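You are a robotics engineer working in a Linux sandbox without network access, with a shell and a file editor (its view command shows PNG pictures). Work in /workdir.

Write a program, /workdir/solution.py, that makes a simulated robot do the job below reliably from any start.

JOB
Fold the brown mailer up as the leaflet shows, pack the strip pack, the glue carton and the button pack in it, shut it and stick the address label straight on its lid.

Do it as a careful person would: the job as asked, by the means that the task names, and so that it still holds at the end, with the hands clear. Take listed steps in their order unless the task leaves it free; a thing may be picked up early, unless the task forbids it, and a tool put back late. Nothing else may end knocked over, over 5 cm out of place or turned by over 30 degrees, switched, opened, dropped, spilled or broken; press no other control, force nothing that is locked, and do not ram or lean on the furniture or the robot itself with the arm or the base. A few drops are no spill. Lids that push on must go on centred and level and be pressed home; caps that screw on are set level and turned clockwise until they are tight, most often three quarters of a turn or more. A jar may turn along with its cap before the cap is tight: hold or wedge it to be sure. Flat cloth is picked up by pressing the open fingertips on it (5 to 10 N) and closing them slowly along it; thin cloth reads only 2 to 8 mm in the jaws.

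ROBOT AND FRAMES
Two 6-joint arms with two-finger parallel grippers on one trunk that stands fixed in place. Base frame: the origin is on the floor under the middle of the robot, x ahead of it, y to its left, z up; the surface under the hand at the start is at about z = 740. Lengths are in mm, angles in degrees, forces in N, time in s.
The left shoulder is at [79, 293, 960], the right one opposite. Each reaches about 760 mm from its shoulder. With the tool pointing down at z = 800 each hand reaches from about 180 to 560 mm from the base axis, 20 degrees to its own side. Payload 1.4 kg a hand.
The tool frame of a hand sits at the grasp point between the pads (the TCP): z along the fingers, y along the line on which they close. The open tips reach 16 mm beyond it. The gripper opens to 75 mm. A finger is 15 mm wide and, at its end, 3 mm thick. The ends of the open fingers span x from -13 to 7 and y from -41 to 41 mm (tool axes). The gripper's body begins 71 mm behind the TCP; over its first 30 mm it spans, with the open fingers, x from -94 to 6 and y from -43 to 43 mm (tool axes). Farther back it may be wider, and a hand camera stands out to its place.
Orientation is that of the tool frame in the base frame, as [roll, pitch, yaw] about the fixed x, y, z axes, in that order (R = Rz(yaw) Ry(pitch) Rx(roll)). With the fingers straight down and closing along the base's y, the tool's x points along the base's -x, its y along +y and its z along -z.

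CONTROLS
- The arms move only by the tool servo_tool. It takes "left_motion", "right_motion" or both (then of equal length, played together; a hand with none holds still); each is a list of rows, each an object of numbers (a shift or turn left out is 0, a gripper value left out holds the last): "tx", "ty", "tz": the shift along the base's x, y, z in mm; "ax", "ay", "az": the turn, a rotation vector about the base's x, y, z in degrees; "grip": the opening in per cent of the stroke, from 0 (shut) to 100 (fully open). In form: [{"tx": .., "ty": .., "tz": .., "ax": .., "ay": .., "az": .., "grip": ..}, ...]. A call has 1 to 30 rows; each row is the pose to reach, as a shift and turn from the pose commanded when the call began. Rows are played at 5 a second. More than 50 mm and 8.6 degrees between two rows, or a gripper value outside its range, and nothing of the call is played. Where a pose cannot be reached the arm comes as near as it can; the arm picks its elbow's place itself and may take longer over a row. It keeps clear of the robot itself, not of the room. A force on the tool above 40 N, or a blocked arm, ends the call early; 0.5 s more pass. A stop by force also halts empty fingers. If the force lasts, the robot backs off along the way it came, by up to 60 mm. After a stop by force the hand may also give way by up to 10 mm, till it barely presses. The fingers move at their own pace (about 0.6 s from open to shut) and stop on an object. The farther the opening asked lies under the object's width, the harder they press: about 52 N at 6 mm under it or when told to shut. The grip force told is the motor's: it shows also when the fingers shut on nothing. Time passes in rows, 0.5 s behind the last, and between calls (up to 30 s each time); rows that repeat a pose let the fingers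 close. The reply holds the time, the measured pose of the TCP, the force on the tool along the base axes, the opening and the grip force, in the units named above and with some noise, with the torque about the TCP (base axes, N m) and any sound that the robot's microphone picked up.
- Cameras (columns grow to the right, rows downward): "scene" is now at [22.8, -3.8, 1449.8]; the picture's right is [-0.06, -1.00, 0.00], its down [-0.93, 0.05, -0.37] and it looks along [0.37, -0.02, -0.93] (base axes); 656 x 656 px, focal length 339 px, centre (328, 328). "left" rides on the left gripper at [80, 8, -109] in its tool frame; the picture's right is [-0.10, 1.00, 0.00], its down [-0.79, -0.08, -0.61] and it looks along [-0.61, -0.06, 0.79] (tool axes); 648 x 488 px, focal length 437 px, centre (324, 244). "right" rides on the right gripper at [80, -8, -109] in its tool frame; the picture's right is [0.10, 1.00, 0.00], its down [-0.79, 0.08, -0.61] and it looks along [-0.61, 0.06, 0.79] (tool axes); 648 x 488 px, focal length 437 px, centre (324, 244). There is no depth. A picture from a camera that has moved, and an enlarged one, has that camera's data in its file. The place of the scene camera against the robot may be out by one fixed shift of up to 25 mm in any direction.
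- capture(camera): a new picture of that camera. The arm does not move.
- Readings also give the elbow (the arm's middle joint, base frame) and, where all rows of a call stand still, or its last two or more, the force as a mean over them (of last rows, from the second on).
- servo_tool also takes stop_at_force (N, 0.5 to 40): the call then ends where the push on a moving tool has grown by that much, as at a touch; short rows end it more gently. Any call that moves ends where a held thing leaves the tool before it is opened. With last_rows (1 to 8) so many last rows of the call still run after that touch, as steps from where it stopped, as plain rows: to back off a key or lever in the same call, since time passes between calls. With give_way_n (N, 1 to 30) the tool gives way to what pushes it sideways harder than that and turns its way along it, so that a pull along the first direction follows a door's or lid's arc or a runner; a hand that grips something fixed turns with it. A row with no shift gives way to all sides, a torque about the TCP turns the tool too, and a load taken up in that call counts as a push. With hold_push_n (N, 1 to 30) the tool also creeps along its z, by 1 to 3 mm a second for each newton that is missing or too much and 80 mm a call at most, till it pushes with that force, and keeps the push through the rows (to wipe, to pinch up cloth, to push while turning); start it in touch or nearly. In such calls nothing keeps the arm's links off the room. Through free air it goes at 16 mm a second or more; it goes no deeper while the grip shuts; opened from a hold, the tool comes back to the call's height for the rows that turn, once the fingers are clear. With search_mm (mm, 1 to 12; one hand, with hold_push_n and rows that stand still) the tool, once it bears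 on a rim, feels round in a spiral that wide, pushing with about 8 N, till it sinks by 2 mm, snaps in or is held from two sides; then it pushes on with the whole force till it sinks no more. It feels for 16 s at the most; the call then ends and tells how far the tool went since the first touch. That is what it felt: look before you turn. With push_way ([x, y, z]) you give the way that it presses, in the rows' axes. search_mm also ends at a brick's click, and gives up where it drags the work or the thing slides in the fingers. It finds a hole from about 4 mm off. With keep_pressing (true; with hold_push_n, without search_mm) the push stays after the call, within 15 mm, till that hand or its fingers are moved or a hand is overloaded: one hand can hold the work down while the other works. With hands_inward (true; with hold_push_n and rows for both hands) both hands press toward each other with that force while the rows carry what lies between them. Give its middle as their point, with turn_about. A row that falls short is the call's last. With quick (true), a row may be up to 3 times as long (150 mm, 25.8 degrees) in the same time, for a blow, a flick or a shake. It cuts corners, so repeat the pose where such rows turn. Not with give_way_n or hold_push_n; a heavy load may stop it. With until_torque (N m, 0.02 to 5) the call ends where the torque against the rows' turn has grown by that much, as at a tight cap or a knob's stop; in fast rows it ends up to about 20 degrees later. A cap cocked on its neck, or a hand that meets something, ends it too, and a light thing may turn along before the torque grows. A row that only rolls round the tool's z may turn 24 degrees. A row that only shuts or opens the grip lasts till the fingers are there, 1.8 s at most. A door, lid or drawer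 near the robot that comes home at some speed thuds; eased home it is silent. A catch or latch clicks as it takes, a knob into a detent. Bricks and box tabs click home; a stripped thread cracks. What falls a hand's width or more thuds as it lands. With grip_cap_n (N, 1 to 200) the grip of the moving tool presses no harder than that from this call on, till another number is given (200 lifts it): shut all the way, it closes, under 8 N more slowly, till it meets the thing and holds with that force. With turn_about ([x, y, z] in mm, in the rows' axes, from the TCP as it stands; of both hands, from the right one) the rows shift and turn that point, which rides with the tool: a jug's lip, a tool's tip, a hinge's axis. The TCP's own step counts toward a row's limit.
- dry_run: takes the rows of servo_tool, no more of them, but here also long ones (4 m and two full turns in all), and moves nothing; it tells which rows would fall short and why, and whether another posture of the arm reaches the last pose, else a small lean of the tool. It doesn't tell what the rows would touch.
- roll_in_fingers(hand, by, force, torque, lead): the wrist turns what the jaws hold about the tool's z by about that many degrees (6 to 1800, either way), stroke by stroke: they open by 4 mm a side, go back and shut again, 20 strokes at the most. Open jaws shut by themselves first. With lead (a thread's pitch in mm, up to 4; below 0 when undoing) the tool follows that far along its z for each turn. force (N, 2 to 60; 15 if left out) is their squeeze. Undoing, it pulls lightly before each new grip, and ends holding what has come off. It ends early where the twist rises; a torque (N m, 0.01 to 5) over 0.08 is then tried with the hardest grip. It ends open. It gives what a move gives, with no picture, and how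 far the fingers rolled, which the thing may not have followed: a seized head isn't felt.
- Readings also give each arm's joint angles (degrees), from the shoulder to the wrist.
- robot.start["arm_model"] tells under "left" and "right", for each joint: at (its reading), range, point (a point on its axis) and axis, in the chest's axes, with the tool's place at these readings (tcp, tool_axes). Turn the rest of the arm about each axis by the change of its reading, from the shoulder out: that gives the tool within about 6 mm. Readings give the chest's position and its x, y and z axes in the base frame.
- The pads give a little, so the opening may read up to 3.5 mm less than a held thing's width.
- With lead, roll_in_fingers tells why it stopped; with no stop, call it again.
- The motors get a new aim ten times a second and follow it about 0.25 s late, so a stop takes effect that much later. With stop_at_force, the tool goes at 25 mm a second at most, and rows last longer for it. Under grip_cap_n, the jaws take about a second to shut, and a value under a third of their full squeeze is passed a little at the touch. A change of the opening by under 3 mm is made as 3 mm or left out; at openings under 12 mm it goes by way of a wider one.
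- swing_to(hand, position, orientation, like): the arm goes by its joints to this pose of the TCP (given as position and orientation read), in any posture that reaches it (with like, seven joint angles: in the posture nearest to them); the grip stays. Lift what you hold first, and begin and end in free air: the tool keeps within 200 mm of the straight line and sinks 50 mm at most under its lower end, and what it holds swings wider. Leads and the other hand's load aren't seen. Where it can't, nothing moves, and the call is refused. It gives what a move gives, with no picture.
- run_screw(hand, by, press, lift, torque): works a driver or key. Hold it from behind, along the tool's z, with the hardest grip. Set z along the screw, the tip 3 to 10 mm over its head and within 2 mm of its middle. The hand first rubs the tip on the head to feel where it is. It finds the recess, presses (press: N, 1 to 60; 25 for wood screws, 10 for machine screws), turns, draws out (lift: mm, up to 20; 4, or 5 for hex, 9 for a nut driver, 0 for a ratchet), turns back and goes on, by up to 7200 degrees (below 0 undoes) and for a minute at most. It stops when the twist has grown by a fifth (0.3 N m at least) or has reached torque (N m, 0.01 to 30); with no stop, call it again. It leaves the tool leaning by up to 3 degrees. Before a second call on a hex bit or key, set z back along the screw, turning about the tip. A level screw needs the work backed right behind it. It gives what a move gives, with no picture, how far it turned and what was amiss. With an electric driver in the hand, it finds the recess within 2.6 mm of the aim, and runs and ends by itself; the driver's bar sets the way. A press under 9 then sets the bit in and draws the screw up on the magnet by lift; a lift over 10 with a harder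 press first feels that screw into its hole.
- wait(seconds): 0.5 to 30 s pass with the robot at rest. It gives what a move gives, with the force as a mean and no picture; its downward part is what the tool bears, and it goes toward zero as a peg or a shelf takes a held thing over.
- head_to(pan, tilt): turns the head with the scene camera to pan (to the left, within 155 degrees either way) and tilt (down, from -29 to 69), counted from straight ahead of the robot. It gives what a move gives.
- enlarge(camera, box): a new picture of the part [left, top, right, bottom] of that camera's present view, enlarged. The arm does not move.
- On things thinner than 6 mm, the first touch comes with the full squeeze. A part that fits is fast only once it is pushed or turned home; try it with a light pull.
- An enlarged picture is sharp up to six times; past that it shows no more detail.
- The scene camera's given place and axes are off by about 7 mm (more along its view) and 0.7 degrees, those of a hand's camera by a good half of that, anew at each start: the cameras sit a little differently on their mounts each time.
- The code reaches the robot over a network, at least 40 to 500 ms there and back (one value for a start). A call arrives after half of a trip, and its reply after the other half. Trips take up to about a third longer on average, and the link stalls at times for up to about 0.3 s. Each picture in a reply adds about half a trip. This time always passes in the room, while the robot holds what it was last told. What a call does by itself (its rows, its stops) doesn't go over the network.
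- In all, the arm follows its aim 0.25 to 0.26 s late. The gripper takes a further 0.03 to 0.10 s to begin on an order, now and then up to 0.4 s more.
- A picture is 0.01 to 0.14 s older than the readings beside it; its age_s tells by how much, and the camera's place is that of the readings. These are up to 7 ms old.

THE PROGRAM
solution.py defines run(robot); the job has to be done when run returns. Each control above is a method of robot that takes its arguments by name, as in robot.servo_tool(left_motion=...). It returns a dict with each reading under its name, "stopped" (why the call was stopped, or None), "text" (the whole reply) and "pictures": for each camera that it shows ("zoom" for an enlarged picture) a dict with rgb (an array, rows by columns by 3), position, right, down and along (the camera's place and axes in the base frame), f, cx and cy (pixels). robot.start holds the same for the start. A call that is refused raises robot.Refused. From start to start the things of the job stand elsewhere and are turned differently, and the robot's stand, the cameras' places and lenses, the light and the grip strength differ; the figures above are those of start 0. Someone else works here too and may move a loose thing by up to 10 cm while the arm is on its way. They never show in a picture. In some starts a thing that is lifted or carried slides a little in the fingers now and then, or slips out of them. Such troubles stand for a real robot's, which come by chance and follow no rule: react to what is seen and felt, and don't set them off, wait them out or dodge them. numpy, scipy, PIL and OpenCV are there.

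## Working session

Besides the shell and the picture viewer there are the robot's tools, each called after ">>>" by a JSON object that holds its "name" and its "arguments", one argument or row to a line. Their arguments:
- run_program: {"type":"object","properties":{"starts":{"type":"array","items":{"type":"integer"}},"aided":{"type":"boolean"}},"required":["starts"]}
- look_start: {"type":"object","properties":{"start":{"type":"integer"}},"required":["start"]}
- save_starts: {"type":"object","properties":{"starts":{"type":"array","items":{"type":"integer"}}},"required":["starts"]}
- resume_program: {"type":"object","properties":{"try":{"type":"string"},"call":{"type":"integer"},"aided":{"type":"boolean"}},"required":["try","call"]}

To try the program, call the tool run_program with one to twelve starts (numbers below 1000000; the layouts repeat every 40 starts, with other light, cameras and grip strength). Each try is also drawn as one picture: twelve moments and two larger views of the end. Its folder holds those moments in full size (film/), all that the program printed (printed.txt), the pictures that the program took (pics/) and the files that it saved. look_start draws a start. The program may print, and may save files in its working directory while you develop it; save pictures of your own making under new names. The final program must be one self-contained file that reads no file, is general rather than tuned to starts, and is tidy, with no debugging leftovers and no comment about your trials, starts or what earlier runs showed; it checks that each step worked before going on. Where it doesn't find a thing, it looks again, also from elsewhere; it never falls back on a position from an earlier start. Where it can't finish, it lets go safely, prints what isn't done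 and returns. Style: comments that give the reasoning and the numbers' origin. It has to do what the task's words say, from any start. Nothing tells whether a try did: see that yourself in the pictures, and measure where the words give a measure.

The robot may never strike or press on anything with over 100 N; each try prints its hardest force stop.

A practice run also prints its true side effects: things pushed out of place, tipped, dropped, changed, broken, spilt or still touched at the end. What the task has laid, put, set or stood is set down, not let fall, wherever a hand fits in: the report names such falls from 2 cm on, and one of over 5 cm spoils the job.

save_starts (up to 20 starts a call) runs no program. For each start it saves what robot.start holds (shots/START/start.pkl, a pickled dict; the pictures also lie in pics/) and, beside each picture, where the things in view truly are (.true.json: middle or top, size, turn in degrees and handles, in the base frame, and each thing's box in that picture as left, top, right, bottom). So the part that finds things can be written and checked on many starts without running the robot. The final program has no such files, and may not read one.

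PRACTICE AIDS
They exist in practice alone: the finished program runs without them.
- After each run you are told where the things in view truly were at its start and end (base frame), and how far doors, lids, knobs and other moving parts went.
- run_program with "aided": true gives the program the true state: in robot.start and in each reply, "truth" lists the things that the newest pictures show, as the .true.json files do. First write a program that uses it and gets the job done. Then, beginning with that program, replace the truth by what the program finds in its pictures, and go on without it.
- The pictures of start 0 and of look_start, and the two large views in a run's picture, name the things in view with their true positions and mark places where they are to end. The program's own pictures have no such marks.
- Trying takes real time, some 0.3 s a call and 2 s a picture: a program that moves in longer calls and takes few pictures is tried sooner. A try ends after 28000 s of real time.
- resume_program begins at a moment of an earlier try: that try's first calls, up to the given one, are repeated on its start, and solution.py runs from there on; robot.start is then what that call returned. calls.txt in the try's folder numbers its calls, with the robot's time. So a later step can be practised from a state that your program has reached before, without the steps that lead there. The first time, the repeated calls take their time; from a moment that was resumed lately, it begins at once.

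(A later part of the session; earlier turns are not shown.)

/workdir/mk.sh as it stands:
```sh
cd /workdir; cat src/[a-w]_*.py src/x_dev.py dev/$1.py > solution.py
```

```bash
cd /workdir; cat src/e_fold.py
```

```text
# ---------------------------------------------------------------- folding

FRONT_GRIPS = [(55, 42), (45, 15)]      # v and sideways lean of a hand that pinches the front wall


def pad(point, fingers, camera, gap, push):
    """Tool pose with the end of that finger at `point` whose inner face looks along `push`."""
    across = tool((0, 0, 0), fingers, camera)[:3, 1]
    return tool(point, fingers, camera, (2, -np.sign(across @ push) * gap / 2, TIP))


def ramp(x, *knots):
    """Piecewise linear in x through the (x, y) knots."""
    return np.interp(x, *zip(*knots))


class Folder(Watcher):

    def on_box(self, side, pose):
        return self.box @ mirrored(side, pose)

    def stroke(self, side, poses, gap=None, force=(0, 0, 0)):
        """Follow poses and forces that are written for the left hand in the mailer's frame."""
        force = np.array(force) * [1, side, 1] @ self.box[:3, :3].T
        self.follow(side, [self.on_box(side, pose) for pose in poses], gap, force)

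    def lag(self, side):
        """By how much the fingertips are behind their aim, as written for the left hand."""
        return ((self.pose(side) - self.actual(side)) @ (0, 0, TIP, 1))[:3] @ self.box[:3, :3] * (1, side, 1)

    def push(self, side, poses, ways, loads, most, gap=None):
        """A stroke against a crease. The arm is so soft that a newton holds it back by up to 8 mm,
        so the expected loads along `ways` are corrected by the lag every few rows."""
        ways, loads = np.array(ways, float), np.full(len(ways), loads, float)
        for part in chunks(len(poses), 4):
            self.stroke(side, [poses[k] for k in part], np.broadcast_to(gap, len(ways))[part], loads[part, None] * ways[part])
            way = ways[part[-1]]
            give = self.arms[side].give(self.box[:3, :3] @ (way * (1, side, 1)))
            loads = np.clip(loads + 0.8 * self.lag(side) @ way / give, 0, most); tell(self,'load %.1f'%loads[part[-1]],side)

    def slide(self, side, goal, step=5, gap=None, force=(0, 0, 0)):
        force = np.array(force) * [1, side, 1] @ self.box[:3, :3].T
        self.line(side, self.on_box(side, goal), step, gap, force)

    def reach(self, side, goal, gap):
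        self.travel(side, self.on_box(side, goal), gap)

    def hold(self, side, u, v, fingers, camera=TO_ROBOT, force=20, gap=0, above=25):
        """Press the card on the table with the fingertips."""
        spot = tool((u, v, CARD), fingers, camera)
        self.reach(side, raised(spot, above), gap)
        self.slide(side, spot, 8)
        self.bear_down(side, force)
        self.angles['tilt'] = 0

    def hold_floor(self, side):
        self.hold(side, -25, 40, lean(15, 16), TO_ROBOT, 18, above=70); tell(self,'hold',side)

    def let_go(self, side, height=70):
        self.stay(side, rows=1)
        self.line(side, raised(self.pose(side), height), 14)

    def crease_back(self, s, sideways, held, edge=26):
        """No finger gets under the flat lid. So the back wall is held down and the blank's front
        edge is rubbed up with a pad: the crease keeps some 15 degrees, and the lid stands off."""
        radius, gap = FLOOR_U + 139, 60

        def at(a, out=0):
            point = (FLOOR_U - radius * cos(a) - out, edge, radius * sin(a))
            return pad(point, lean(sideways, ramp(a, (0, 8), (42, -17), (52, -16))), OUTWARD, gap, (1, 0, 0))

        def force(a, push, lift):
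            return push * np.array([cos(a), -(edge + held) / 245, -sin(a)]) + lift * np.array([sin(a), 0, cos(a)])

        # The pad grips the edge only within 22 degrees, so the holder stands nearly in line.
        self.hold(-s, 116, held, lean(40, 0), TO_ROBOT, 15); tell(self,'hold',-s)
        self.reach(s, raised(at(0, 8), 25), gap)
        self.slide(s, raised(at(0, 6), 8), 6)
        # A fingertip jams when it is pushed far over the table, and hops when it comes free. So it
        # is set down close to the edge, and kept down until it is there.
        self.line(s, self.settle(s) @ self.on_box(s, raised(at(0, 6), -1)), 4); tell(self,'down',s)
        for down in (3.5, 2.5, 1.5):
            self.stroke(s, [at(0)] * 6, force=[force(0, push, -down) for push in (3, 6, 8, 10, 10, 8)]); tell(self,'push',s)
            if self.lag(s)[0] < 1:
                break
        rows = [(0, 8, -2), (0, 10, -1)] + [(a, 10.5, min(a / 8, 1.8)) for a in span(2, 52, 2.8)]
        rows += [(a, ramp(a, (35, 3), (50, 7)), 0) for a in span(48, 20, 5)]
        self.stroke(s, [at(row[0]) for row in rows], force=[force(*row) for row in rows]); tell(self,'up',s)
        self.slide(s, at(20, 15), 8); tell(self,'off')
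        self.slide(s, raised(at(20, 15), 30), 10)
        self.let_go(-s)
        self.angles.update(back=12, tilt=12)

    def fork(self, back, how, front=0, drop=0, gap=60):
        """The open hand with one finger under the wing; it rolls with the lid. `how` gives the
        fingertip's u, and the fingers' twist toward the tuck flap with the lid low and upright."""
        slope = ramp(back + front, (13, 25), (50, 15), (90, 5), (125, 0), (153, -15))
        t = ramp(back + front, (20, how[1]), (90, how[2]))
        fingers = (sin(t) * cos(slope), -cos(t) * cos(slope), -sin(slope))
        return (crease('front', -front) @ crease('back', back) @ crease('lid', self.angles.get('lid', 0))
                @ pad((how[0], 112, -drop), fingers, TO_ROBOT, gap, (0, 0, 1)))

    def fork_in(self, s, how):
        back = self.angles['back']
        under = self.fork(back, how, drop=min(138 * sin(back) - 4, 25))
        beside = frame(-70 * under[:3, 2] * (1, 1, 0)) @ under
        self.reach(s, raised(beside, 40), 60)
        self.slide(s, beside, 10)
        self.slide(s, under, 8); tell(self,'under',s)

    def crease_front(self, s, how, held):
        """The same for the front wall: it is held down while the blank is lifted by a wing."""
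        back = self.angles['back']
        self.hold(-s, -88, held, lean(10, 3), (-0.3, 1, 0), 20, above=75); tell(self,'hold',-s)
        self.fork_in(s, how)
        arc = span(0, 72, 3)
        # The back crease gives by some 12 degrees under the load.
        self.stroke(s, [self.fork(back + min(a, 12), how, a) for a in arc], force=[(-sin(a), 0, cos(a)) for a in arc]); tell(self,'tip',s)
        self.stroke(s, [self.fork(back + max(a - 48, 0) / 2, how, a, max(0, 38 - a)) for a in span(72, 24, 4)]); tell(self,'down',s)
        # The lid sinks on to the finger as the holder leaves.
        self.slide(s, backed(self.fork(back, how, 24, 14), 70), 12); tell(self,'out',s)
        self.let_go(-s, 110); tell(self,'free',s)
        self.angles.update(front=22, tilt=back)

    def lift_lid(self, s, how, held):
        """The floor is held down, and the lid is lifted by its wing to just past the upright."""
        self.hold(-s, -35, held[0], lean(10, held[1]), (-0.3, 1, 0), 20, above=75); tell(self,'hold',-s)
        self.fork_in(s, how)
        arc = span(self.angles['back'], 98, 4)
        self.stroke(s, [self.fork(a, how) for a in arc], force=[(-1.5 * sin(a), 0, 1.5 * cos(a)) for a in arc]); tell(self,'up',s)
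        self.angles['back'] = 98

    def raise_lid(self, s, how, held):
        self.lift_lid(s, how, held)
        self.stroke(s, [self.fork(a, how, drop=ramp(a, (46, 14), (60, 0))) for a in span(92, 46, 6)])
        self.angles['back'] = 48
        self.slide(s, backed(self.fork(46, how, drop=14), 70), 12); tell(self,'out',s)
        self.let_go(-s)

    def overfold_back(self, s, how, held):
        """Card springs back by four tenths, and less after it has been held bent for a while. So the
        wing is pinched and laid over until, at 150 degrees, the ears' roots meet the side panels.
        Past the upright the hand needs no help: its push keeps the box on the table."""
        self.lift_lid(s, how, held)
        gaps = [48, 36, 24, 12, 0, 0]
        self.stroke(s, [self.fork(98, how, gap=max(gap, CARD)) for gap in gaps], gaps); tell(self,'pinched %.1f'%self.gap(s),s)
        self.let_go(-s)
        self.expect(self.gap(s) > 1, 'the wing is not between the fingers')
        self.park(-s)
        arc = span(98, 154, 3)
        self.stroke(s, [self.fork(a, how, gap=CARD) for a in arc], force=[(0, 0, -ramp(a, (98, 3), (150, 5))) for a in arc]); tell(self,'over',s)
        self.pause(20); tell(self,'held',s)
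        self.stroke(s, [self.fork(a, how, gap=CARD) for a in span(150, 94, 4)], force=(0, 0, -1)); tell(self,'back',s)
        self.angles['back'] = 86
        self.stay(s, gap=50, rows=3)
        self.slide(s, backed(self.fork(88, how, drop=25, gap=50), 70), 12); tell(self,'out',s)

    def fold_front(self, s, held, v):
        """The wall's edge rides on a pad until the wall is steeper than the finger; from there
        the fingertip pushes on its face."""
        def at(a, out=0):
            forward = ramp(a, (50, 8), (110, 20))
            down = max(a, 90 - forward)
            edge = carry(crease('front', a), (-139, v, 0))
            point = edge + min(17, edge[2] - 3) * np.array([cos(down), 0, -sin(down)]) - (out, 0, 0)
            return pad(point, lean(ramp(a, (30, 10), (110, 38)), forward), OUTWARD, gap(a), (1, 0, 0))

        def gap(a):
            return ramp(a, (30, 55), (60, 30))

        def way(a):
            """The force for one newton across the wall; friction cannot lift steeply."""
            aim = max(a + 5, 62)
            return np.array([sin(aim), -0.3 * sin(aim), cos(aim)]) / cos(aim - a)

        first = self.angles['front']
        self.hold(-s, *held, lean(26, 10), (0.1, 1, 0), 19, above=75); tell(self,'hold',-s)
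        self.reach(s, raised(at(first, 14), 30), gap(first))
        self.slide(s, at(first, 14), 6)
        self.stroke(s, [at(first)] * 2, force=[1.2 * way(first), 2.4 * way(first)]); tell(self,'push',s)
        arc = np.r_[span(first, 126, 4), [126] * 3]
        # The crease springs for some 40 degrees; then it gives at 0.29 N m.
        loads = np.clip((arc - first) / 42, 0.5, 1) * ramp(arc, (60, 4), (80, 5.6))
        self.push(s, [at(a) for a in arc], [way(a) for a in arc], loads, 9, [gap(a) for a in arc])
        self.pause(10); tell(self,'held',s)
        self.stroke(s, [at(a) for a in span(120, 62, 6)]); tell(self,'back',s)
        self.angles['front'] = 72
        self.line(s, raised(self.pose(s), 45))
        self.let_go(-s); tell(self,'free')

    def fold_ear(self, s, wall):
        name, end = (wall + ' ear', LEFT), 1 if wall == 'back' else -1
        self.hold_floor(-s)
        standing = crease(wall, self.angles[wall])

        def way(e):
            return (standing @ crease(name, e))[:3, 2]

        def behind(e, out=0):
            point = carry(standing @ crease(name, e), (end * (FLOOR_U + 28), 150, -5 - out))
            if wall == 'back':
                fingers = lean(ramp(e, (0, 45), (90, 30), (150, 12)), ramp(e, (20, 10), (90, 24), (150, 38)))
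                camera = (-1, -ramp(e, (0, 0.2), (70, 1.2), (140, 3)), 0)
            else:
                fingers = lean(ramp(e, (0, 5), (90, 18)), 12)
                camera = (-1, -ramp(e, (0, 2.6), (90, 2), (150, 1.2)), 0)
            return tool(point, fingers, camera)

        first = self.angles.get((name[0], s), 0) - 4
        self.reach(s, backed(behind(first, 22 if wall == 'back' else 14), 60), 0); tell(self,'before',s)
        self.slide(s, behind(first, 22 if wall == 'back' else 14), 10); tell(self,'behind %d'%first,s)
        self.slide(s, behind(first), 10)
        arc = np.r_[span(first, 162, 8), [162] * 3]
        self.push(s, [behind(e) for e in arc], [way(e) for e in arc], 0.8, 3.5)
        self.stroke(s, [behind(e) for e in span(150, 66, 10)]); tell(self,'back',s)
        self.angles[name[0], s] = 85
        self.slide(s, backed(behind(66, 5), 70), 14); tell(self,'out',s)
        self.let_go(-s)

    def straighten_back(self, s):
        """A wall that leans out lifts its ears into the way of the roll. The front wall is held
        upright; the back wall is pushed there, and the crease's friction keeps it so."""
        def behind(a, out=0):
            return tool(carry(crease('back', a), (FLOOR_U + 150, 142, -8 - out)), lean(52, 24), TO_ROBOT)

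        first = self.angles['back'] - 5
        self.reach(s, backed(behind(first, 15), 45), 0); tell(self,'before',s)
        self.slide(s, behind(first, 15), 13)
        arc = np.r_[span(first, 98, 4), [98] * 2]
        self.push(s, [behind(a) for a in arc], [crease('back', a)[:3, 2] for a in arc], 0.8, 2)
        self.slide(s, behind(80, 8), 8); tell(self,'back',s)
        self.slide(s, backed(behind(80, 12), 55), 14); tell(self,'out',s)
        self.angles['back'] = 88

    def front_grip(self, angle, v, sideways):
        return crease('front', angle) @ tool((-FLOOR_U - 45, v, CARD / 2), (cos(sideways), -sin(sideways), 0), OUTWARD)

    def take_front(self, s, how):
        """Pinch the front wall and set it upright."""
        grip = self.front_grip(self.angles['front'], *how)
        self.reach(s, raised(backed(grip, 20), 35), 52)
        self.slide(s, grip, 12)
        self.squeeze(s, 200); tell(self,'gripped %.1f'%self.gap(s),s)
        self.expect(1 < self.gap(s) < 4.5, 'the front wall is not between the fingers')
        self.slide(s, self.front_grip(89, *how), force=(0, 0, -3))
        self.angles['front'] = 88

    def hold_front(self, s, how):
        self.take_front(s, how)
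        self.bear_down(s, 16)
        self.go_by_holder()

    def go_by_holder(self):
        """The front wall goes where the hand that pinches it truly is."""
        meant, actual = (carry(inv(self.box) @ pose, (2, 0, TIP + 45))
                         for pose in (self.pose(self.holder[0]), self.actual(self.holder[0])))
        self.box = self.box @ frame(((actual - meant)[0], 0, 0))

    def push_ears(self, s):
        """An ear that stands out would catch on the rising side wall: both are pushed in."""
        def at(v):
            return tool((0, v, 40), lean(48, 6), OUTWARD)

        self.reach(s, raised(at(142), 50), 62)
        self.slide(s, at(142), 12)
        self.slide(s, at(90), 9, force=(0, -1.2, 0)); tell(self,'ears',s)
        self.slide(s, at(130), 12)
        self.slide(s, raised(at(140), 50), 14); tell(self,'off',s)
        self.angles.update({('front ear', s): 87, ('back ear', s): 87})

    def raise_side(self, s, how, forward):
        """The other hand tips the box back, so that a finger gets under the side's three panels.
        They are raised until the walls stop them. A push across their end then breaks the first
        crease of the narrow top, which must give before the second or the tabs miss their slots."""
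        side, top = ('outer', LEFT), ('top', LEFT)

        def gap(a):
            return ramp(a, (100, 40), (150, 56))

        def at(a):
            outer, steep = min(a, 90), min(a + 30, 85)
            edge = carry(crease(side, outer) @ crease(top, a - outer), (-42, 258, 0))
            # The nearer to the top's two creases the push, the more surely the first one gives.
            depth = ramp(a, (30, 21), (60, 28), (90, 42))
            point = edge - depth * np.array([0, cos(max(a, steep)), sin(max(a, steep))])
            return pad(point, lean(90 - steep, ramp(a, (12, forward), (70, 22))), TO_ROBOT, gap(a), (0, -1, 0))

        def tipped(a):
            return crease('back', -a) @ self.front_grip(89 - 0.6 * a, *how)

        # A fingertip that touched the table on its way in would jam there.
        under = raised(at(12), -3)
        self.stay(-s)
        self.angles['tilt'] = 21
        self.stroke(-s, [tipped(a) for a in span(3, 21, 3)]); tell(self,'tipped',-s)
        self.settle(-s); tell(self,'settled',-s)
        self.reach(s, frame((0, 36, 35)) @ under, gap(12))
        self.slide(s, frame((0, 36, 0)) @ under, 10); tell(self,'beside',s)
        self.slide(s, under, 8); tell(self,'under',s)
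        self.stroke(-s, [tipped(a) for a in span(18, 0, 3)], force=(0, 0, -3))
        self.bear_down(-s, 16); tell(self,'down',-s)
        self.go_by_holder()
        self.angles['tilt'] = 0
        for arc, load, most in ((span(12, 92, 5), 1.0, 3), (span(97, 157, 5), 3.8, 5.2)):
            self.push(s, [at(a) for a in arc], [(0, -sin(a), cos(a)) for a in arc], load, most, [gap(a) for a in arc])
        eased = crease(side, -50) @ at(122)
        self.stroke(s, [blend(at(157), eased, share) for share in np.linspace(0, 1, 10)], gap(122)); tell(self,'eased',s)
        self.slide(s, backed(eased, 62), 14); tell(self,'off',s)
        self.angles.update({('outer', s): 38, ('top', s): 32})

    def astride(self, v, z, gap, forward=38, sideways=0):
        """The hand over a side wall, its inner fingertip at v and z."""
        return pad((ramp(forward, (22, -5), (38, 18)), v, z), lean(sideways, forward), TO_ROBOT, gap, (0, 1, 0))

    def roll(self, s):
        """The inner finger takes the inner wall round and down, keeping well away from its end;
        then the jaws close on both walls low down, which draws the tabs over the floor."""
        # v and z of the inner fingertip, gap, forward and sideways lean, force along v and z
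        way = np.array([(195, 84, 30, 22, 20, 0, 0), (160, 92, 55, 22, 20, -1, 0),
                        (122, 102, 75, 22, 15, -2, 0), (92, 106, 75, 22, 5, -2, -1.5),
                        (70, 97, 75, 22, 0, -2, -3), (60, 77, 75, 22, 0, -1.2, -3.5),
                        (62, 56, 75, 24, 0, 0, -3.5), (72, 38, 68, 30, 0, 1, -3.5),
                        (78, 21, 50, 36, 0, 0.5, -3), (86, 15, 30, 38, 0, 0.3, -2), (98, 14, 14, 38, 0, 0, -1.5)])
        if self.angles['top', s] + self.angles['inner', s] > 65:
            # Left bent by an earlier try, it needs the outer finger to set the outer wall up first.
            way = np.vstack([[(138, 102, 75, 22, 40, 0, 0), (116, 91, 75, 22, 40, 0, 0), (92, 94, 75, 22, 40, -1, 0),
                              (72, 98, 75, 22, 40, -2.5, 0), (54, 97, 75, 22, 40, -3, 0),
                              (48, 68, 66, 22, 16, -2.5, -1), (58, 52, 56, 24, 0, -1, -3)], way[7:]])
        self.reach(s, raised(self.astride(*way[0, :5]), 50), way[0, 2])
        self.slide(s, self.astride(*way[0, :5]), 10); tell(self,'beside',s)
        rows = np.vstack([np.linspace(a, b, 5)[1:] for a, b in zip(way, way[1:])])
        for part in np.array_split(rows, 5):
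            self.stroke(s, [self.astride(*row[:5]) for row in part], part[:, 2],
                        np.c_[0 * part[:, 0], part[:, 5:]]); tell(self,'v%d z%d'%tuple(part[-1,:2]),s)

    def seat(self, s):
        """The tabs are over their slots when the jaws read 8.9 to 9.8 mm, but the pads' friction holds
        them up. So the palm presses on the wall's ridge, and the jaws open while it does."""
        heard = self.clicks
        for grip in (24, 200, 15, 35):
            if self.clicks == heard:
                self.stay(s, rows=1)
                self.squeeze(s, grip, 5); tell(self,'gap %.1f %.0fN'%(self.gap(s),self.reading[self.arms[s].name+'_grasp_force']),s)
                self.stay(s, gap=[0] * 4 + [14] * 4, force=[(0, 0, -min(8 * row, 25)) for row in range(1, 9)], rows=8); tell(self,'pressed',s)
        self.stay(s, rows=1)
        # An inner wall that has not locked springs back and could hook the finger.
        gap = 30 if self.clicks > heard else 75
        if self.clicks > heard:
            self.locked = (*self.locked, s)
        self.stay(s, gap=gap, rows=3); tell(self,'open',s)
        self.slide(s, raised(self.astride(105 - gap / 2, 14, gap), 80), 10); tell(self,'out',s)
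        self.angles.update({('outer', s): 90, ('top', s): 81, ('inner', s): 99})

    def fold_side(self, s, how, forward):
        self.hold_front(-s, how)
        if self.angles.get(('outer', s), 0) < 22:
            self.push_ears(s)
            self.raise_side(s, how, forward)
            self.look(('outer', s), ('top', s), ('inner', s))
            self.expect(self.angles['outer', s] > 22, 'the side wall has not risen')
        if not self.locked:
            self.straighten_back(s)
        self.roll(s)
        # A front wall that is held too far in would wedge the inner wall.
        self.leave_wall(-s)
        self.seat(s)

    def take_wall(self, s, how):
        forward, u = how
        grip = tool((u, 105, 45), lean(0, forward), TO_ROBOT)
        self.reach(s, raised(backed(grip, 20), 35), 34)
        self.slide(s, grip, 12)
        self.squeeze(s, 200); tell(self,'gripped %.1f'%self.gap(s),s)
        self.expect(6 < self.gap(s) < 12, 'the side wall is not between the fingers')

    def leave_wall(self, s):
        self.stay(s, rows=1)
        self.stay(s, gap=34, rows=2)
        self.line(s, raised(backed(self.pose(s), 20), 35), 14)

    def lid_frame(self, angle=None):
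        return crease('back', self.angles['back']) @ crease('lid', self.angles.get('lid', 0) if angle is None else angle)

    def fold_tuck(self, s, how, slant):
        """The flap is pinched and turned to the front. It is left springy, for its push on the
        front wall is what keeps the lid shut."""
        def pinch(angle, lid):
            grip = tool((303, 52, CARD / 2), (-sin(slant), -cos(slant), 0), (-1, 0, 0))
            return self.lid_frame(lid) @ crease('tuck', angle - lid) @ grip

        self.hold_front(-s, how)
        lid = self.angles.get('lid', 0)
        now = lid + self.angles.get('tuck', 0)
        # The wrist cannot point straight down so high up: the hand comes already tilted.
        first = max(now, 15)
        start = frame(pinch(now, lid)[:3, 3], pinch(first, lid)[:3, :3])
        self.reach(s, backed(start, 60), 50)
        self.settle(s)
        self.slide(s, start, 12)
        self.stroke(s, [blend(start, pinch(first, lid), k / 5) for k in range(1, 6)], [40, 28, 16, 0, 0])
        self.squeeze(s, 200, 2); tell(self,'pinched %.1f'%self.gap(s),s)
        self.expect(self.gap(s) > 1, 'the tuck flap is not between the fingers')
        # The lid is held back, or its own crease would give instead.
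        for part in np.array_split(span(first, 84, 5)[1:], 2):
            self.stroke(s, [pinch(a, ramp(a, (first, lid), (84, -7))) for a in part], force=(2.5, 0, 0)); tell(self,'t%d'%part[-1],s)
        self.stroke(s, [pinch(a, 0) for a in span(78, 46, 7)]); tell(self,'eased',s)
        self.angles.update(lid=0, tuck=46)
        self.stay(s, gap=36, rows=2)
        self.slide(s, backed(pinch(46, 0), 60), 14); tell(self,'off',s)
        self.leave_wall(-s)

    def fold_wing(self, s, how, slant):
        lid = self.lid_frame()
        self.hold_front(-s, how)

        def at(v, ahead, gap):
            return lid @ pad((203, v, CARD + ahead), (-sin(slant), -cos(slant), 0), (-1, 0, 0), gap, (0, 0, -1))

        def swung(e):
            return at(97.6 + 50 * cos(e) + 3 * sin(e), 50 * sin(e) - ramp(e, (0, 8), (90, 0)), gap(e))

        def gap(e):
            return ramp(e, (20, 10), (85, 75), (120, 70), (135, 48))

        self.reach(s, backed(at(148, -22, 10), 55), 10)
        self.slide(s, at(148, -22, 10), 12); tell(self,'behind',s)
        arc = span(0, 135, 7)
        ways = [lid[:3, :3] @ (0, -sin(e), cos(e)) for e in arc]
        self.push(s, [swung(e) for e in arc], ways, 1.5, 5, [gap(e) for e in arc])
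        gaps = [40, 31, 22, 14, 6]
        self.stroke(s, [at(v, g - 6, g) for v, g in zip((64, 62, 61, 60, 60), gaps)], gaps[:-1] + [0], (0, -1.5, 0))
        self.squeeze(s, 200); tell(self,'gap %.1f'%self.gap(s),s)
        self.stay(s, rows=10)
        self.stroke(s, [at(v, n, g) for v, n, g in ((62, 20, 34), (68, 42, 60), (82, 54, 72), (105, 54, 72))], [34, 60, 72, 72]); tell(self,'opened',s)
        self.angles['wing', s] = 95
        self.slide(s, backed(at(110, 54, 72), 40), 14); tell(self,'off',s)
        self.leave_wall(-s)

    def lean_on_wall(self, s, forward):
        """Hold the box down by a side wall's ridge, from outside the way of lid and wings."""
        spot = tool((-5, 101, LID_TOP), lean(52, forward), TO_ROBOT)
        self.reach(s, raised(backed(spot, 25), 25), 0)
        self.slide(s, raised(spot, 14), 8)
        self.settle(s)
        self.line(s, raised(self.pose(s), self.box[2, 3] + spot[2, 3] - self.actual(s)[2, 3] - 3), 5); tell(self,'on wall',s)
        self.bear_down(s, 20); tell(self,'hold',s)
        self.expect(carry(self.actual(s), (0, 0, TIP))[2] > self.box[2, 3] + 60, 'the fingers have missed the side wall')

    def shut(self, s, forward, v, sideways):
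        """The flap's end passes inside the front wall only when it is bent by over 105 degrees.
        A fingertip that pushes it toward the lid's hinge bends both creases. Then the jaws take the
        corner of lid and flap and carry it in, and the other fingertip presses the lid down."""
        def on_lid(lid):
            return carry(self.lid_frame(lid), (LID_END - 42, v, 0))

        def clamp(lid, tuck, out=42, wider=0):
            front = carry(self.lid_frame(lid) @ crease('tuck', tuck), (LID_END + out, v, 0))
            across = on_lid(lid) - front
            pitch = max(np.degrees(np.arctan2(across[2], across[0])), ramp(lid + tuck, (45, 24), (130, 8)))
            gap = min(norm(across) + wider, 75)
            return pad(front, lean(sideways, pitch), OUTWARD, gap, (1, 0, 0)), gap

        def pressing(lid):
            return pad(on_lid(lid), lean(sideways, 12), OUTWARD, 75, (-1, 0, 0))

        def toward_hinge(lid, force):
            return force * np.array([sin(lid), 0, -cos(lid)])

        self.lean_on_wall(-s, forward)
        # The fingertip slips by some 10 mm while the flap is still steep.
        way = np.linspace((self.angles.get('lid', 0), self.angles['tuck'], 52, 10), (42, 110, 42, 10), 19)
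        way = np.vstack([way, [way[-1]] * 3])
        pose, gap = clamp(*way[0])
        self.reach(s, raised(pose, 35), gap)
        self.slide(s, raised(pose, 15), 8)
        offset = (inv(self.box) @ self.settle(s) @ self.box)[:3, 3] * (1, s, 1)
        self.slide(s, frame(offset) @ pose, 6); tell(self,'touch',s)
        for rows in way[1:].reshape(-1, 3, 4):
            poses, gaps = zip(*[clamp(*row) for row in rows])
            self.stroke(s, [frame(offset) @ pose for pose in poses], gaps,
                        [toward_hinge(lid, ramp(tuck - way[0, 1], (0, 1), (30, 4))) for lid, tuck, *_ in rows])
            lag = self.lag(s) - offset
            offset = np.clip(offset + 0.6 * lag, -20, 20); tell(self,'%d %d lag %s off %s'%(*rows[-1,:2],lag,offset))
        self.squeeze(s, 8, 7); tell(self,'clamped %.1f %.1f'%(self.gap(s),self.reading[self.arms[s].name+'_grasp_force']),s)
        arc = span(45, 68, 3)
        for arc in np.array_split(arc,3): self.stroke(s, [frame(offset / 2) @ clamp(lid, 112)[0] for lid in arc], force=[toward_hinge(lid, 3.5) for lid in arc]); tell(self,'lid %d gap %.1f'%(arc[-1],self.gap(s)),s)
        self.stroke(s, [blend(clamp(68, 112)[0], pressing(70), k / 5) for k in range(1, 6)], np.linspace(self.gap(s), 75, 6)[1:],
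                    [(push, 0, -3) for push in (2.5, 1.5, 0.5, 0, 0)]); tell(self,'opened',s)
        self.stay(-s, rows=1)
        self.line(-s, raised(backed(self.pose(-s), 40), 20), 12); tell(self,'alone',s)
        self.stroke(s, [pressing(a) for a in span(73, 90, 3)], force=(0, 0, -4)); tell(self,'down',s)
        self.stay(s, force=(0, 0, -10), rows=4); tell(self,'pressed',s)
        self.let_go(s, 100); tell(self,'off',s)
        self.angles.update(lid=90, tuck=88)
```

```bash
cd /workdir; cat src/a_geom.py src/c_rig.py
```

```text
import re
from collections import namedtuple
from contextlib import suppress
from copy import copy
from functools import lru_cache, partial
from itertools import product
import time

import cv2
import numpy as np
from scipy.ndimage import (binary_dilation, binary_fill_holes, distance_transform_edt, label as label_patches,
                           maximum_filter1d)
from scipy.optimize import least_squares
from scipy.spatial.transform import Rotation

inv, norm = np.linalg.inv, np.linalg.norm
SIDES = LEFT, RIGHT = 1, -1     # a hand is named by the sign of y on its side
TABLE = 740.0


class Failed(Exception):
    """A step did not work; the text says which."""


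# ---------------------------------------------------------------- geometry (mm, degrees)

def turn(vector):
    return cv2.Rodrigues(np.radians(np.asarray(vector, float)))[0]


def turn_vector(matrix):
    return Rotation.from_matrix(matrix).as_rotvec(degrees=True)


def frame(origin=(0, 0, 0), axes=np.eye(3)):
    pose = np.eye(4)
    pose[:3, :3], pose[:3, 3] = axes, origin
    return pose


def flat(x, y, yaw, z=TABLE):
    return frame((x, y, z), turn((0, 0, yaw)))


def yaw_of(pose):
    return np.degrees(np.arctan2(pose[1, 0], pose[0, 0]))


def carry(pose, points):
    return np.asarray(points, float) @ pose[:3, :3].T + pose[:3, 3]


def unit(vector):
    return np.asarray(vector, float) / norm(vector)


def cos(angle):
    return np.cos(np.radians(angle))


def sin(angle):
    return np.sin(np.radians(angle))


def span(start, end, step):
    return np.linspace(start, end, int(np.ceil(abs(end - start) / step)) + 1)


def chunks(count, size):
    return np.array_split(np.arange(count), np.ceil(count / size))


def blend(a, b, share):
    """The pose that lies this share of the way from a to b."""
    twist = turn_vector(b[:3, :3] @ a[:3, :3].T)
    return frame(a[:3, 3] + share * (b[:3, 3] - a[:3, 3]), turn(share * twist) @ a[:3, :3])


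def rows_needed(a, b, step, twist):
    far = norm(b[:3, 3] - a[:3, 3]) / step
    return int(np.ceil(max(far, norm(turn_vector(b[:3, :3] @ a[:3, :3].T)) / twist, 0.1)))


CELL = 4.0      # mm between the points of a view from above
GRID = np.stack(np.meshgrid(np.arange(100, 1000, CELL), np.arange(-760, 760, CELL), indexing='ij'), 2)


def at_height(points, z):
    return np.concatenate([points, np.full((*np.shape(points)[:-1], 1), z)], -1)


def nudged(pose, change):
    return pose @ frame(change[:3], turn(change[3:]))


def on_map(values, points):
    cells = np.clip(np.round((points[..., :2] - GRID[0, 0]) / CELL), 0, np.array(values.shape) - 1)
    return values[tuple(np.moveaxis(cells.astype(int), -1, 0))]


# ---------------------------------------------------------------- the mailer
# Its frame: origin on the table under the middle of the floor panel, u (x) toward the lid,
# v (y) to the left. The outlines are those of the flat blank, measured in the pictures.

CARD = 2.8
FLOOR_U, FLOOR_V = 66.5, 108.3
LID_END = 269.1     # u of the tuck flap's crease
LID_TOP = 74        # height of the shut box


def both_halves(half):
    half = np.array(half, float)
    return np.vstack([half, (half * [1, -1])[::-1]])


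def rectangle(length, width):
    return both_halves([(-length / 2, width / 2), (length / 2, width / 2)])


def blank():
    """name: (parent, a point of the crease, its axis, outline). Paired panels are (name, side)."""
    panels = {
        'floor': (None, None, None, both_halves([(-66.5, 108.3), (66.5, 108.3)])),
        'front': ('floor', (-66.5, 0), (0, 1), both_halves([(-139, 105), (-66.5, 105)])),
        'back': ('floor', (66.5, 0), (0, -1), both_halves([(66.5, 105), (139.6, 105)])),
        'lid': ('back', (139.6, 0), (0, -1), both_halves([(139.6, 97.6), (269.1, 97.6)])),
        'tuck': ('lid', (269.1, 0), (0, -1),
                 both_halves([(269.1, 93), (315, 93), (326, 90), (333, 82), (335.5, 71)]))}
    ear = np.array([(69.5, 105), (137.5, 105), (134.5, 142), (121.5, 166), (73, 166), (69.5, 163)])
    wing = [(142, 97.6), (263, 97.6), (240, 161.5), (195, 161.5), (172, 145), (157, 131),
            (148, 119), (143.5, 108)]
    for s in (LEFT, RIGHT):
        for name, parent, crease, outline in (
                ('front ear', 'front', 105, ear * [-1, 1]), ('back ear', 'back', 105, ear),
                ('wing', 'lid', 97.6, wing),
                ('outer', 'floor', 108.3, [(-68, 108.3), (68, 108.3), (68, 181.3), (-68, 181.3)]),
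                ('top', ('outer', s), 181.3, [(-64, 181.3), (64, 181.3), (64, 188.2), (-64, 188.2)]),
                ('inner', ('top', s), 188.2, [(-64, 188.2), (64, 188.2), (61.3, 258), (-61.3, 258)])):
            panels[name, s] = (parent, (0, s * crease), (s, 0), np.array(outline, float) * [1, s])
    return panels


PANELS = blank()


@lru_cache(200)
def crease(name, angle):
    """The motion that folds a panel of the flat blank by this angle."""
    _, point, axis, _ = PANELS[name]
    pivot, fold = np.array([*point, CARD / 2]), turn(np.array([*axis, 0]) * angle)
    return frame(pivot - fold @ pivot, fold)


def panel_frames(pose, angles):
    # With its back crease bent a little the blank may rest on its lid, the floor tilted up.
    frames = {'floor': pose @ crease('back', -angles.get('tilt', 0))}
    for name, (parent, *_) in PANELS.items():
        if parent:
            frames[name] = frames[parent] @ crease(name, angles.get(name, 0))
    return frames


def outward(outline):
    """Unit normals of a convex outline's edges, pointing out."""
    along = np.roll(outline, -1, 0) - outline
    normals = along[:, ::-1] * [1, -1] / norm(along, axis=1)[:, None]
    return normals * np.sign(np.sum(normals * (outline - outline.mean(0)), 1))[:, None]


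def slab_distance(pose, outline, thickness, points):
    """From points to a convex outline that is thickened along its frame's z (never too large)."""
    local, normals = carry(inv(pose), points), outward(outline)
    beside = (local[..., :2] @ normals.T - np.sum(normals * outline, 1)).max(-1)
    above = np.abs(local[..., 2] - thickness / 2) - thickness / 2
    return np.hypot(np.maximum(beside, 0), np.maximum(above, 0))


# ---------------------------------------------------------------- moving both arms

TO_ROBOT, OUTWARD = (-1, 0, 0), (0, 1, 0)


def lean(sideways, forward=0):
    """Direction of a left hand's fingers that lean inward and away from the robot."""
    return np.array([sin(forward) * cos(sideways), -sin(sideways), -cos(forward) * cos(sideways)])


def tool(point, fingers, camera, offset=(2, 0, TIP)):
    """Tool pose with its point `offset` at `point`, given where fingers and camera side face."""
    z = unit(fingers)
    y = unit(np.cross(z, camera))
    axes = np.c_[np.cross(y, z), y, z]
    return frame(point - axes @ offset, axes)


def mirrored(side, pose):
    """Poses are written for the left hand; this gives the same for either."""
    flip = np.diag([1, side, 1, 1])
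    return flip @ pose @ flip


def raised(pose, height):
    return frame((0, 0, height)) @ pose


def backed(pose, distance):
    return pose @ frame((0, 0, -distance))


def between(ours, theirs):
    """The clearance between two arms' balls; the small ones at the fingertips are left out."""
    (a, ra), (b, rb) = ((centres[:, radii > 8], radii[radii > 8]) for centres, radii in (ours, theirs))
    squares = np.sum(a * a, 2)[..., None] + np.sum(b * b, 2)[:, None] - 2 * a @ b.transpose(0, 2, 1)
    return ((np.sqrt(np.abs(squares)) - rb).min(2) - ra).min(1)


def from_plate(centres, radii):
    """The plate that carries the arms reaches to x = 160, at z = 840 to 862; the hands must also
    keep 60 mm from the shoulders that stand on it."""
    x, y, z = np.moveaxis(centres, 2, 0)
    plate = np.hypot(np.maximum(x - 160, 0), np.maximum(np.abs(z - 851) - 11, 0)) - radii
    shoulder = norm([x - 60, np.abs(y) - 300, z - 960], axis=0) - 60 - radii
    return np.minimum(plate[:, :-5].min(1), shoulder[:, :-12].min(1))


def from_mailer(centres, radii, angles):
    return np.min([(slab_distance(pose, PANELS[name][3], CARD, centres) - radii).min(1)
                   for name, pose in panel_frames(np.eye(4), angles).items()], 0)


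class Rig:
    """The two arms, what is known to stand round them, and the ways to move them."""

    clicks = 0      # heard so far
    table_edge = 0
    holder = None   # (side, force) of a hand that presses the mailer on the table

    def __init__(self, robot):
        self.robot, self.reading = robot, robot.start
        self.arms = {side: Arm(side, robot.start) for side in (LEFT, RIGHT)}
        self.box = None         # the mailer's pose
        self.angles = {}        # and the angles of its creases
        self.obstacles = {}     # name: (map of the distance from it, height of its top)
        self.scene_error = np.eye(4)
        self.cards = {}         # camera: the card's colour in its pictures
        self.packs = {}         # name: pose

    def pose(self, side):
        """Where the tool is meant to stand."""
        return self.arms[side].true(self.arms[side].aim)[0][0]

    def actual(self, side):
        arm = self.arms[side]
        return arm.true(arm.joints(self.reading))[0][0]

    def gap(self, side):
        return self.reading[self.arms[side].name + '_finger_gap']

    def expect(self, condition, trouble):
        if not condition:
            raise Failed(trouble)

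    def play(self, sides, postures, gap=None, force=(0, 0, 0)):
        """Take one arm, or a pair, through these postures; gap and force may change by row."""
        if np.isscalar(sides):
            sides, postures = [sides], [postures]
        count = len(postures[0])
        forces = np.broadcast_to(force, (len(sides), count, 3))
        goals = [{side: (self.arms[side].order(q[k], push[k]), width)
                  for side, q, push in zip(sides, postures, forces)}
                 for k, width in enumerate(np.broadcast_to(gap, count))]
        if self.holder and self.holder[0] in sides:
            self.holder = None
        if self.holder:
            # The table's friction alone does not hold the card: the holder pushes back as well.
            side, down = self.holder
            for goal, push in zip(goals, forces[0]):
                goal[side] = (self.arms[side].order(self.arms[side].aim, (*-0.55 * push[:2], -down)), None)
        while goals:
            goals = self.send(goals)

    def send(self, goals, **options):
        """One call of servo_tool toward these goals, {side: (order, gap)}; returns those left."""
        rows, reached, last = [], [], {side: self.arms[side].command for side in goals[0]}
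        for k, goal in enumerate(goals[:30]):
            poses = {side: self.arms[side].pose_for(*order) for side, (order, _) in goal.items()}
            # servo_tool allows 30 rows of 50 mm and 8.6 degrees.
            parts = max(rows_needed(last[side], poses[side], 49, 8.4) for side in goal)
            rows += [{side: (blend(last[side], poses[side], (n + 1) / parts), gap)
                      for side, (_, gap) in goal.items()} for n in range(parts)]
            reached += [k] * (parts - 1) + [k + 1]
            last = poses
        del rows[30:]
        self.reading = self.robot.servo_tool(**{
            self.arms[side].name + '_motion': [self.arms[side].row(*row[side]) for row in rows]
            for side in last}, **options)
        self.clicks += self.reading['text'].count('click')
        for side, (pose, gap) in rows[-1].items():
            self.arms[side].command = pose
            self.arms[side].gap = self.arms[side].gap if gap is None else gap
        why = self.reading['stopped'] or ''
        # Card that slides between the jaws counts as a lost load. That, or a push that is too hard,
        # ends the call and relaxes both hands, so both are sent on to where they were meant to be.
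        if 'left the tool' in why or any(arm.overdone(why) for arm in self.arms.values()):
            for arm in self.arms.values():
                arm.effort *= 0.85 if arm.overdone(why) else 1
                arm.command, arm.adrift = arm.nominal(arm.joints(self.reading))[0][0], True
            row = min(int(re.search(r'row (\d+)', why)[1]), len(rows))
            holding = {side: (arm.ordered, None) for side, arm in self.arms.items()}
            return [{**holding, **goal} for goal in goals[min(reached[row - 1], len(goals) - 1):]]
        if why or 'short by' in self.reading['text']:
            for side in self.arms if why else last:
                self.arms[side].resync(self.reading)
                self.arms[side].adrift = True
            self.holder = None
            raise Failed('an arm was stopped on its way')
        return goals[reached[len(rows) - 1]:]

    def follow(self, side, poses, gap=None, force=(0, 0, 0)):
        postures, miss = self.arms[side].solve(poses)
        if miss.max() > 2:
            raise Failed(f'the {self.arms[side].name} arm cannot reach its work')
        self.play(side, postures, gap, force)

    def line(self, side, goal, step=15, gap=None, force=(0, 0, 0)):
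        """Straight to the goal, step mm a row."""
        start = self.pose(side)
        count = rows_needed(start, goal, step, 6)
        self.follow(side, [blend(start, goal, (k + 1) / count) for k in range(count)], gap, force)

    def stay(self, side, gap=None, force=(0, 0, 0), rows=2):
        self.play(side, [self.arms[side].aim] * rows, gap, force)

    def pause(self, seconds):
        self.reading = self.robot.wait(seconds=seconds)

    def settle(self, side):
        """The joints' friction varies: go on by what the tool still misses. Returns that shift."""
        miss = (self.pose(side) - self.actual(side)) @ (0, 0, TIP, 1)
        if norm(miss) < 3.5:
            return np.eye(4)
        self.line(side, frame(miss[:3]) @ self.pose(side), 6)
        return frame(miss[:3])

    def bear_down(self, side, force):
        self.stay(side, force=(0, 0, -force))
        self.holder = side, force

    def squeeze(self, side, force, rows=4):
        """Shut the jaws with no more than this force, which also caps all later grips."""
        goals = [{side: (self.arms[side].ordered, 0)}] * rows
        while goals:
            goals = self.send(goals, grip_cap_n=force)

    def keep_clear(self, name, cells, top):
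        self.obstacles[name] = (CELL * distance_transform_edt(~cells), top)

    def room(self, side, postures, gap):
        """The clearance of an arm in these postures from each thing round it."""
        balls, other = self.arms[side].balls(postures, gap), self.arms[-side]
        gaps = {'arm': between(balls, other.balls(other.aim, other.gap)), **self.surroundings(*balls),
                'table': (balls[0][..., 2] - balls[1]).min(1) - TABLE}
        if self.box is not None:
            gaps['mailer'] = from_mailer(carry(inv(self.box), balls[0]), balls[1], self.angles)
        return gaps

    def surroundings(self, centres, radii):
        gaps = {'plate': from_plate(centres, radii)}
        for name, (distances, top) in self.obstacles.items():
            gaps[name] = (np.hypot(on_map(distances, centres), np.maximum(centres[..., 2] - top, 0))
                          - radii).min(1)
        return gaps

    def parked(self, side):
        """Beside the mailer and high enough to pass over feeder, packs and side walls."""
        return mirrored(side, tool((330, 390, TABLE + 190), (sin(20), 0, -cos(20)), (-1, 0, 0)))

    def travel(self, side, goal, gap):
        """Through free air to the goal, by the route that keeps best clear of everything."""
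        arm, best = self.arms[side], (-np.inf, None)
        start, width = self.pose(side), max(gap, arm.gap)
        ways = [(0, 0, 0), (0, 0, 50), (0, 0, 110), (-50, 0, 80), (0, side * 70, 60),
                (-60, side * 110, 110)]
        poses = [frame(way) @ end for end in (start, goal) for way in ways]
        stops, miss = arm.solve(poses + [self.parked(side)])
        if miss[len(ways)] > 2:
            raise Failed(f'the {arm.name} arm cannot reach its work')
        stops[0] = arm.aim
        routes = [[0, k, *via, k + len(ways), len(ways)] for via in ([], [-1]) for k in range(len(ways))]
        for route in routes:
            path = [arm.aim]
            for q in stops[route[1:]]:
                path += list(np.linspace(path[-1], q, int(np.ceil(np.abs(q - path[-1]).max() / 5)) + 1)[1:])
            clear = np.min(list(self.room(side, path, width).values()), 0)
            # The arm cuts corners, so 30 mm are asked for, but less near the route's ends.
            tips = arm.true(path)[0][:, :3, 3]
            wanted = np.minimum(30, np.minimum(clear[0] + norm(tips - tips[0], axis=1) / 4,
                                               clear[-1] + norm(tips - tips[-1], axis=1) / 4))
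            score = (clear - wanted).min() - len(path) / 10
            if score > best[0]:
                best = (score, path, clear)
            if (clear - wanted).min() > -1:
                break
        if best[2].min() < min(0, best[2][0], best[2][-1]) - 1:
            raise Failed(f'the {arm.name} arm has no free way')
        self.play(side, best[1], gap)

    def park(self, *sides):
        for side in sides:
            self.travel(side, self.parked(side), self.arms[side].gap)
            self.anchor(side)

    def anchor(self, side):
        """Rows count from the last command, which the start and any stop leave uncertain by some
        millimetres. swing_to, in free air, sets it anew."""
        arm = self.arms[side]
        if arm.adrift:
            angles = Rotation.from_matrix(arm.command[:3, :3]).as_euler('xyz', degrees=True)
            with suppress(self.robot.Refused):
                self.reading = self.robot.swing_to(hand=arm.name, position=arm.command[:3, 3].tolist(),
                                                   orientation=angles.tolist(), like=np.insert(arm.aim, 2, 0).tolist())
                arm.adrift = False
```

```bash
cd /workdir; cat smoke2.py; cat pipe.py; sh mk.sh f1; (time python3 smoke2.py 26) 2>&1 | tail -40
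```

```text
__name__='x'; import sys; exec(open('/workdir/pipe.py').read())
for k in map(int,sys.argv[1:]):
    J=world(k,Job); J.actual=J.pose; J.reading=dict(J.reading); J.gap=lambda s:3; t=time.time()
    J.park(1,-1)
    try: J.fold(); J.close()
    except Failed as e: print('FAILED',e)
    print(k,time.time()-t)
__name__='x'; exec(open('/workdir/plan.py').read())
W=pickle.load(open('worlds.pkl','rb'))
def world(k,cls=None):
    w=W[k]; J=(cls or Planner)(Fake()); J.box=w['box']; J.board=w["board"]; J.label=w["label"]; J.packs={n:pickle.load(open("packs.pkl","rb"))[k][n.split()[0]] for n in PACKS}
    J.keep_clear('board',footprint(w['board'],BOARD),766); J.keep_clear('feeder',footprint(w['label']@frame((33,0,0)),FEEDER)|footprint(w['label'],LABEL),815)
    J.keep_clear('leaflet',(GRID[...,0]>w['foot'])&(abs(GRID[...,1]-w['ly'][1]+205)<205)|(GRID[...,0]>900),1140); return J
if sys.argv[0]=='pipe.py':
  for k in map(int,sys.argv[2:]):
    J=world(k); out=[]; t=time.time()
    for name,step,*ch in PLAN[slice(*map(int,sys.argv[1].split(':')))] :
        L=ways(step,*ch); way,route=J.choose(L); v=list(product(*ch))[L.index(way)]
        if route: J.box=route[-1]
        out.append('%s%s %s%s'%(name[:7],'LR'[v[0]<0],J.why[-1],'@%d,%d,%d'%(*J.box[:2,3],yaw_of(J.box)) if route else ''))
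        R=Rehearsal(J,way)
        if J.why[-1]<0: out[-1]+=str({k:v for k,v in why(J,R.notes,J.box).items() if v<0})
        J.angles=R.angles
    print(k,'%.0fs'%(time.time()-t),' | '.join(out),flush=True)
Traceback (most recent call last):
  File "/workdir/smoke2.py", line 5, in <module>
    try: J.fold(); J.close()
         ~~~~~~^^
  File "<string>", line 2182, in fold
  File "<string>", line 2143, in work
  File "<string>", line 2014, in bring
  File "<string>", line 1986, in choose
  File "<string>", line 1878, in __init__
  File "<string>", line 1865, in <lambda>
  File "<string>", line 1493, in fold_side
  File "<string>", line 1454, in roll
KeyError: ('inner', 1)

real	0m33.400s
user	0m33.100s
sys	0m0.453s
```

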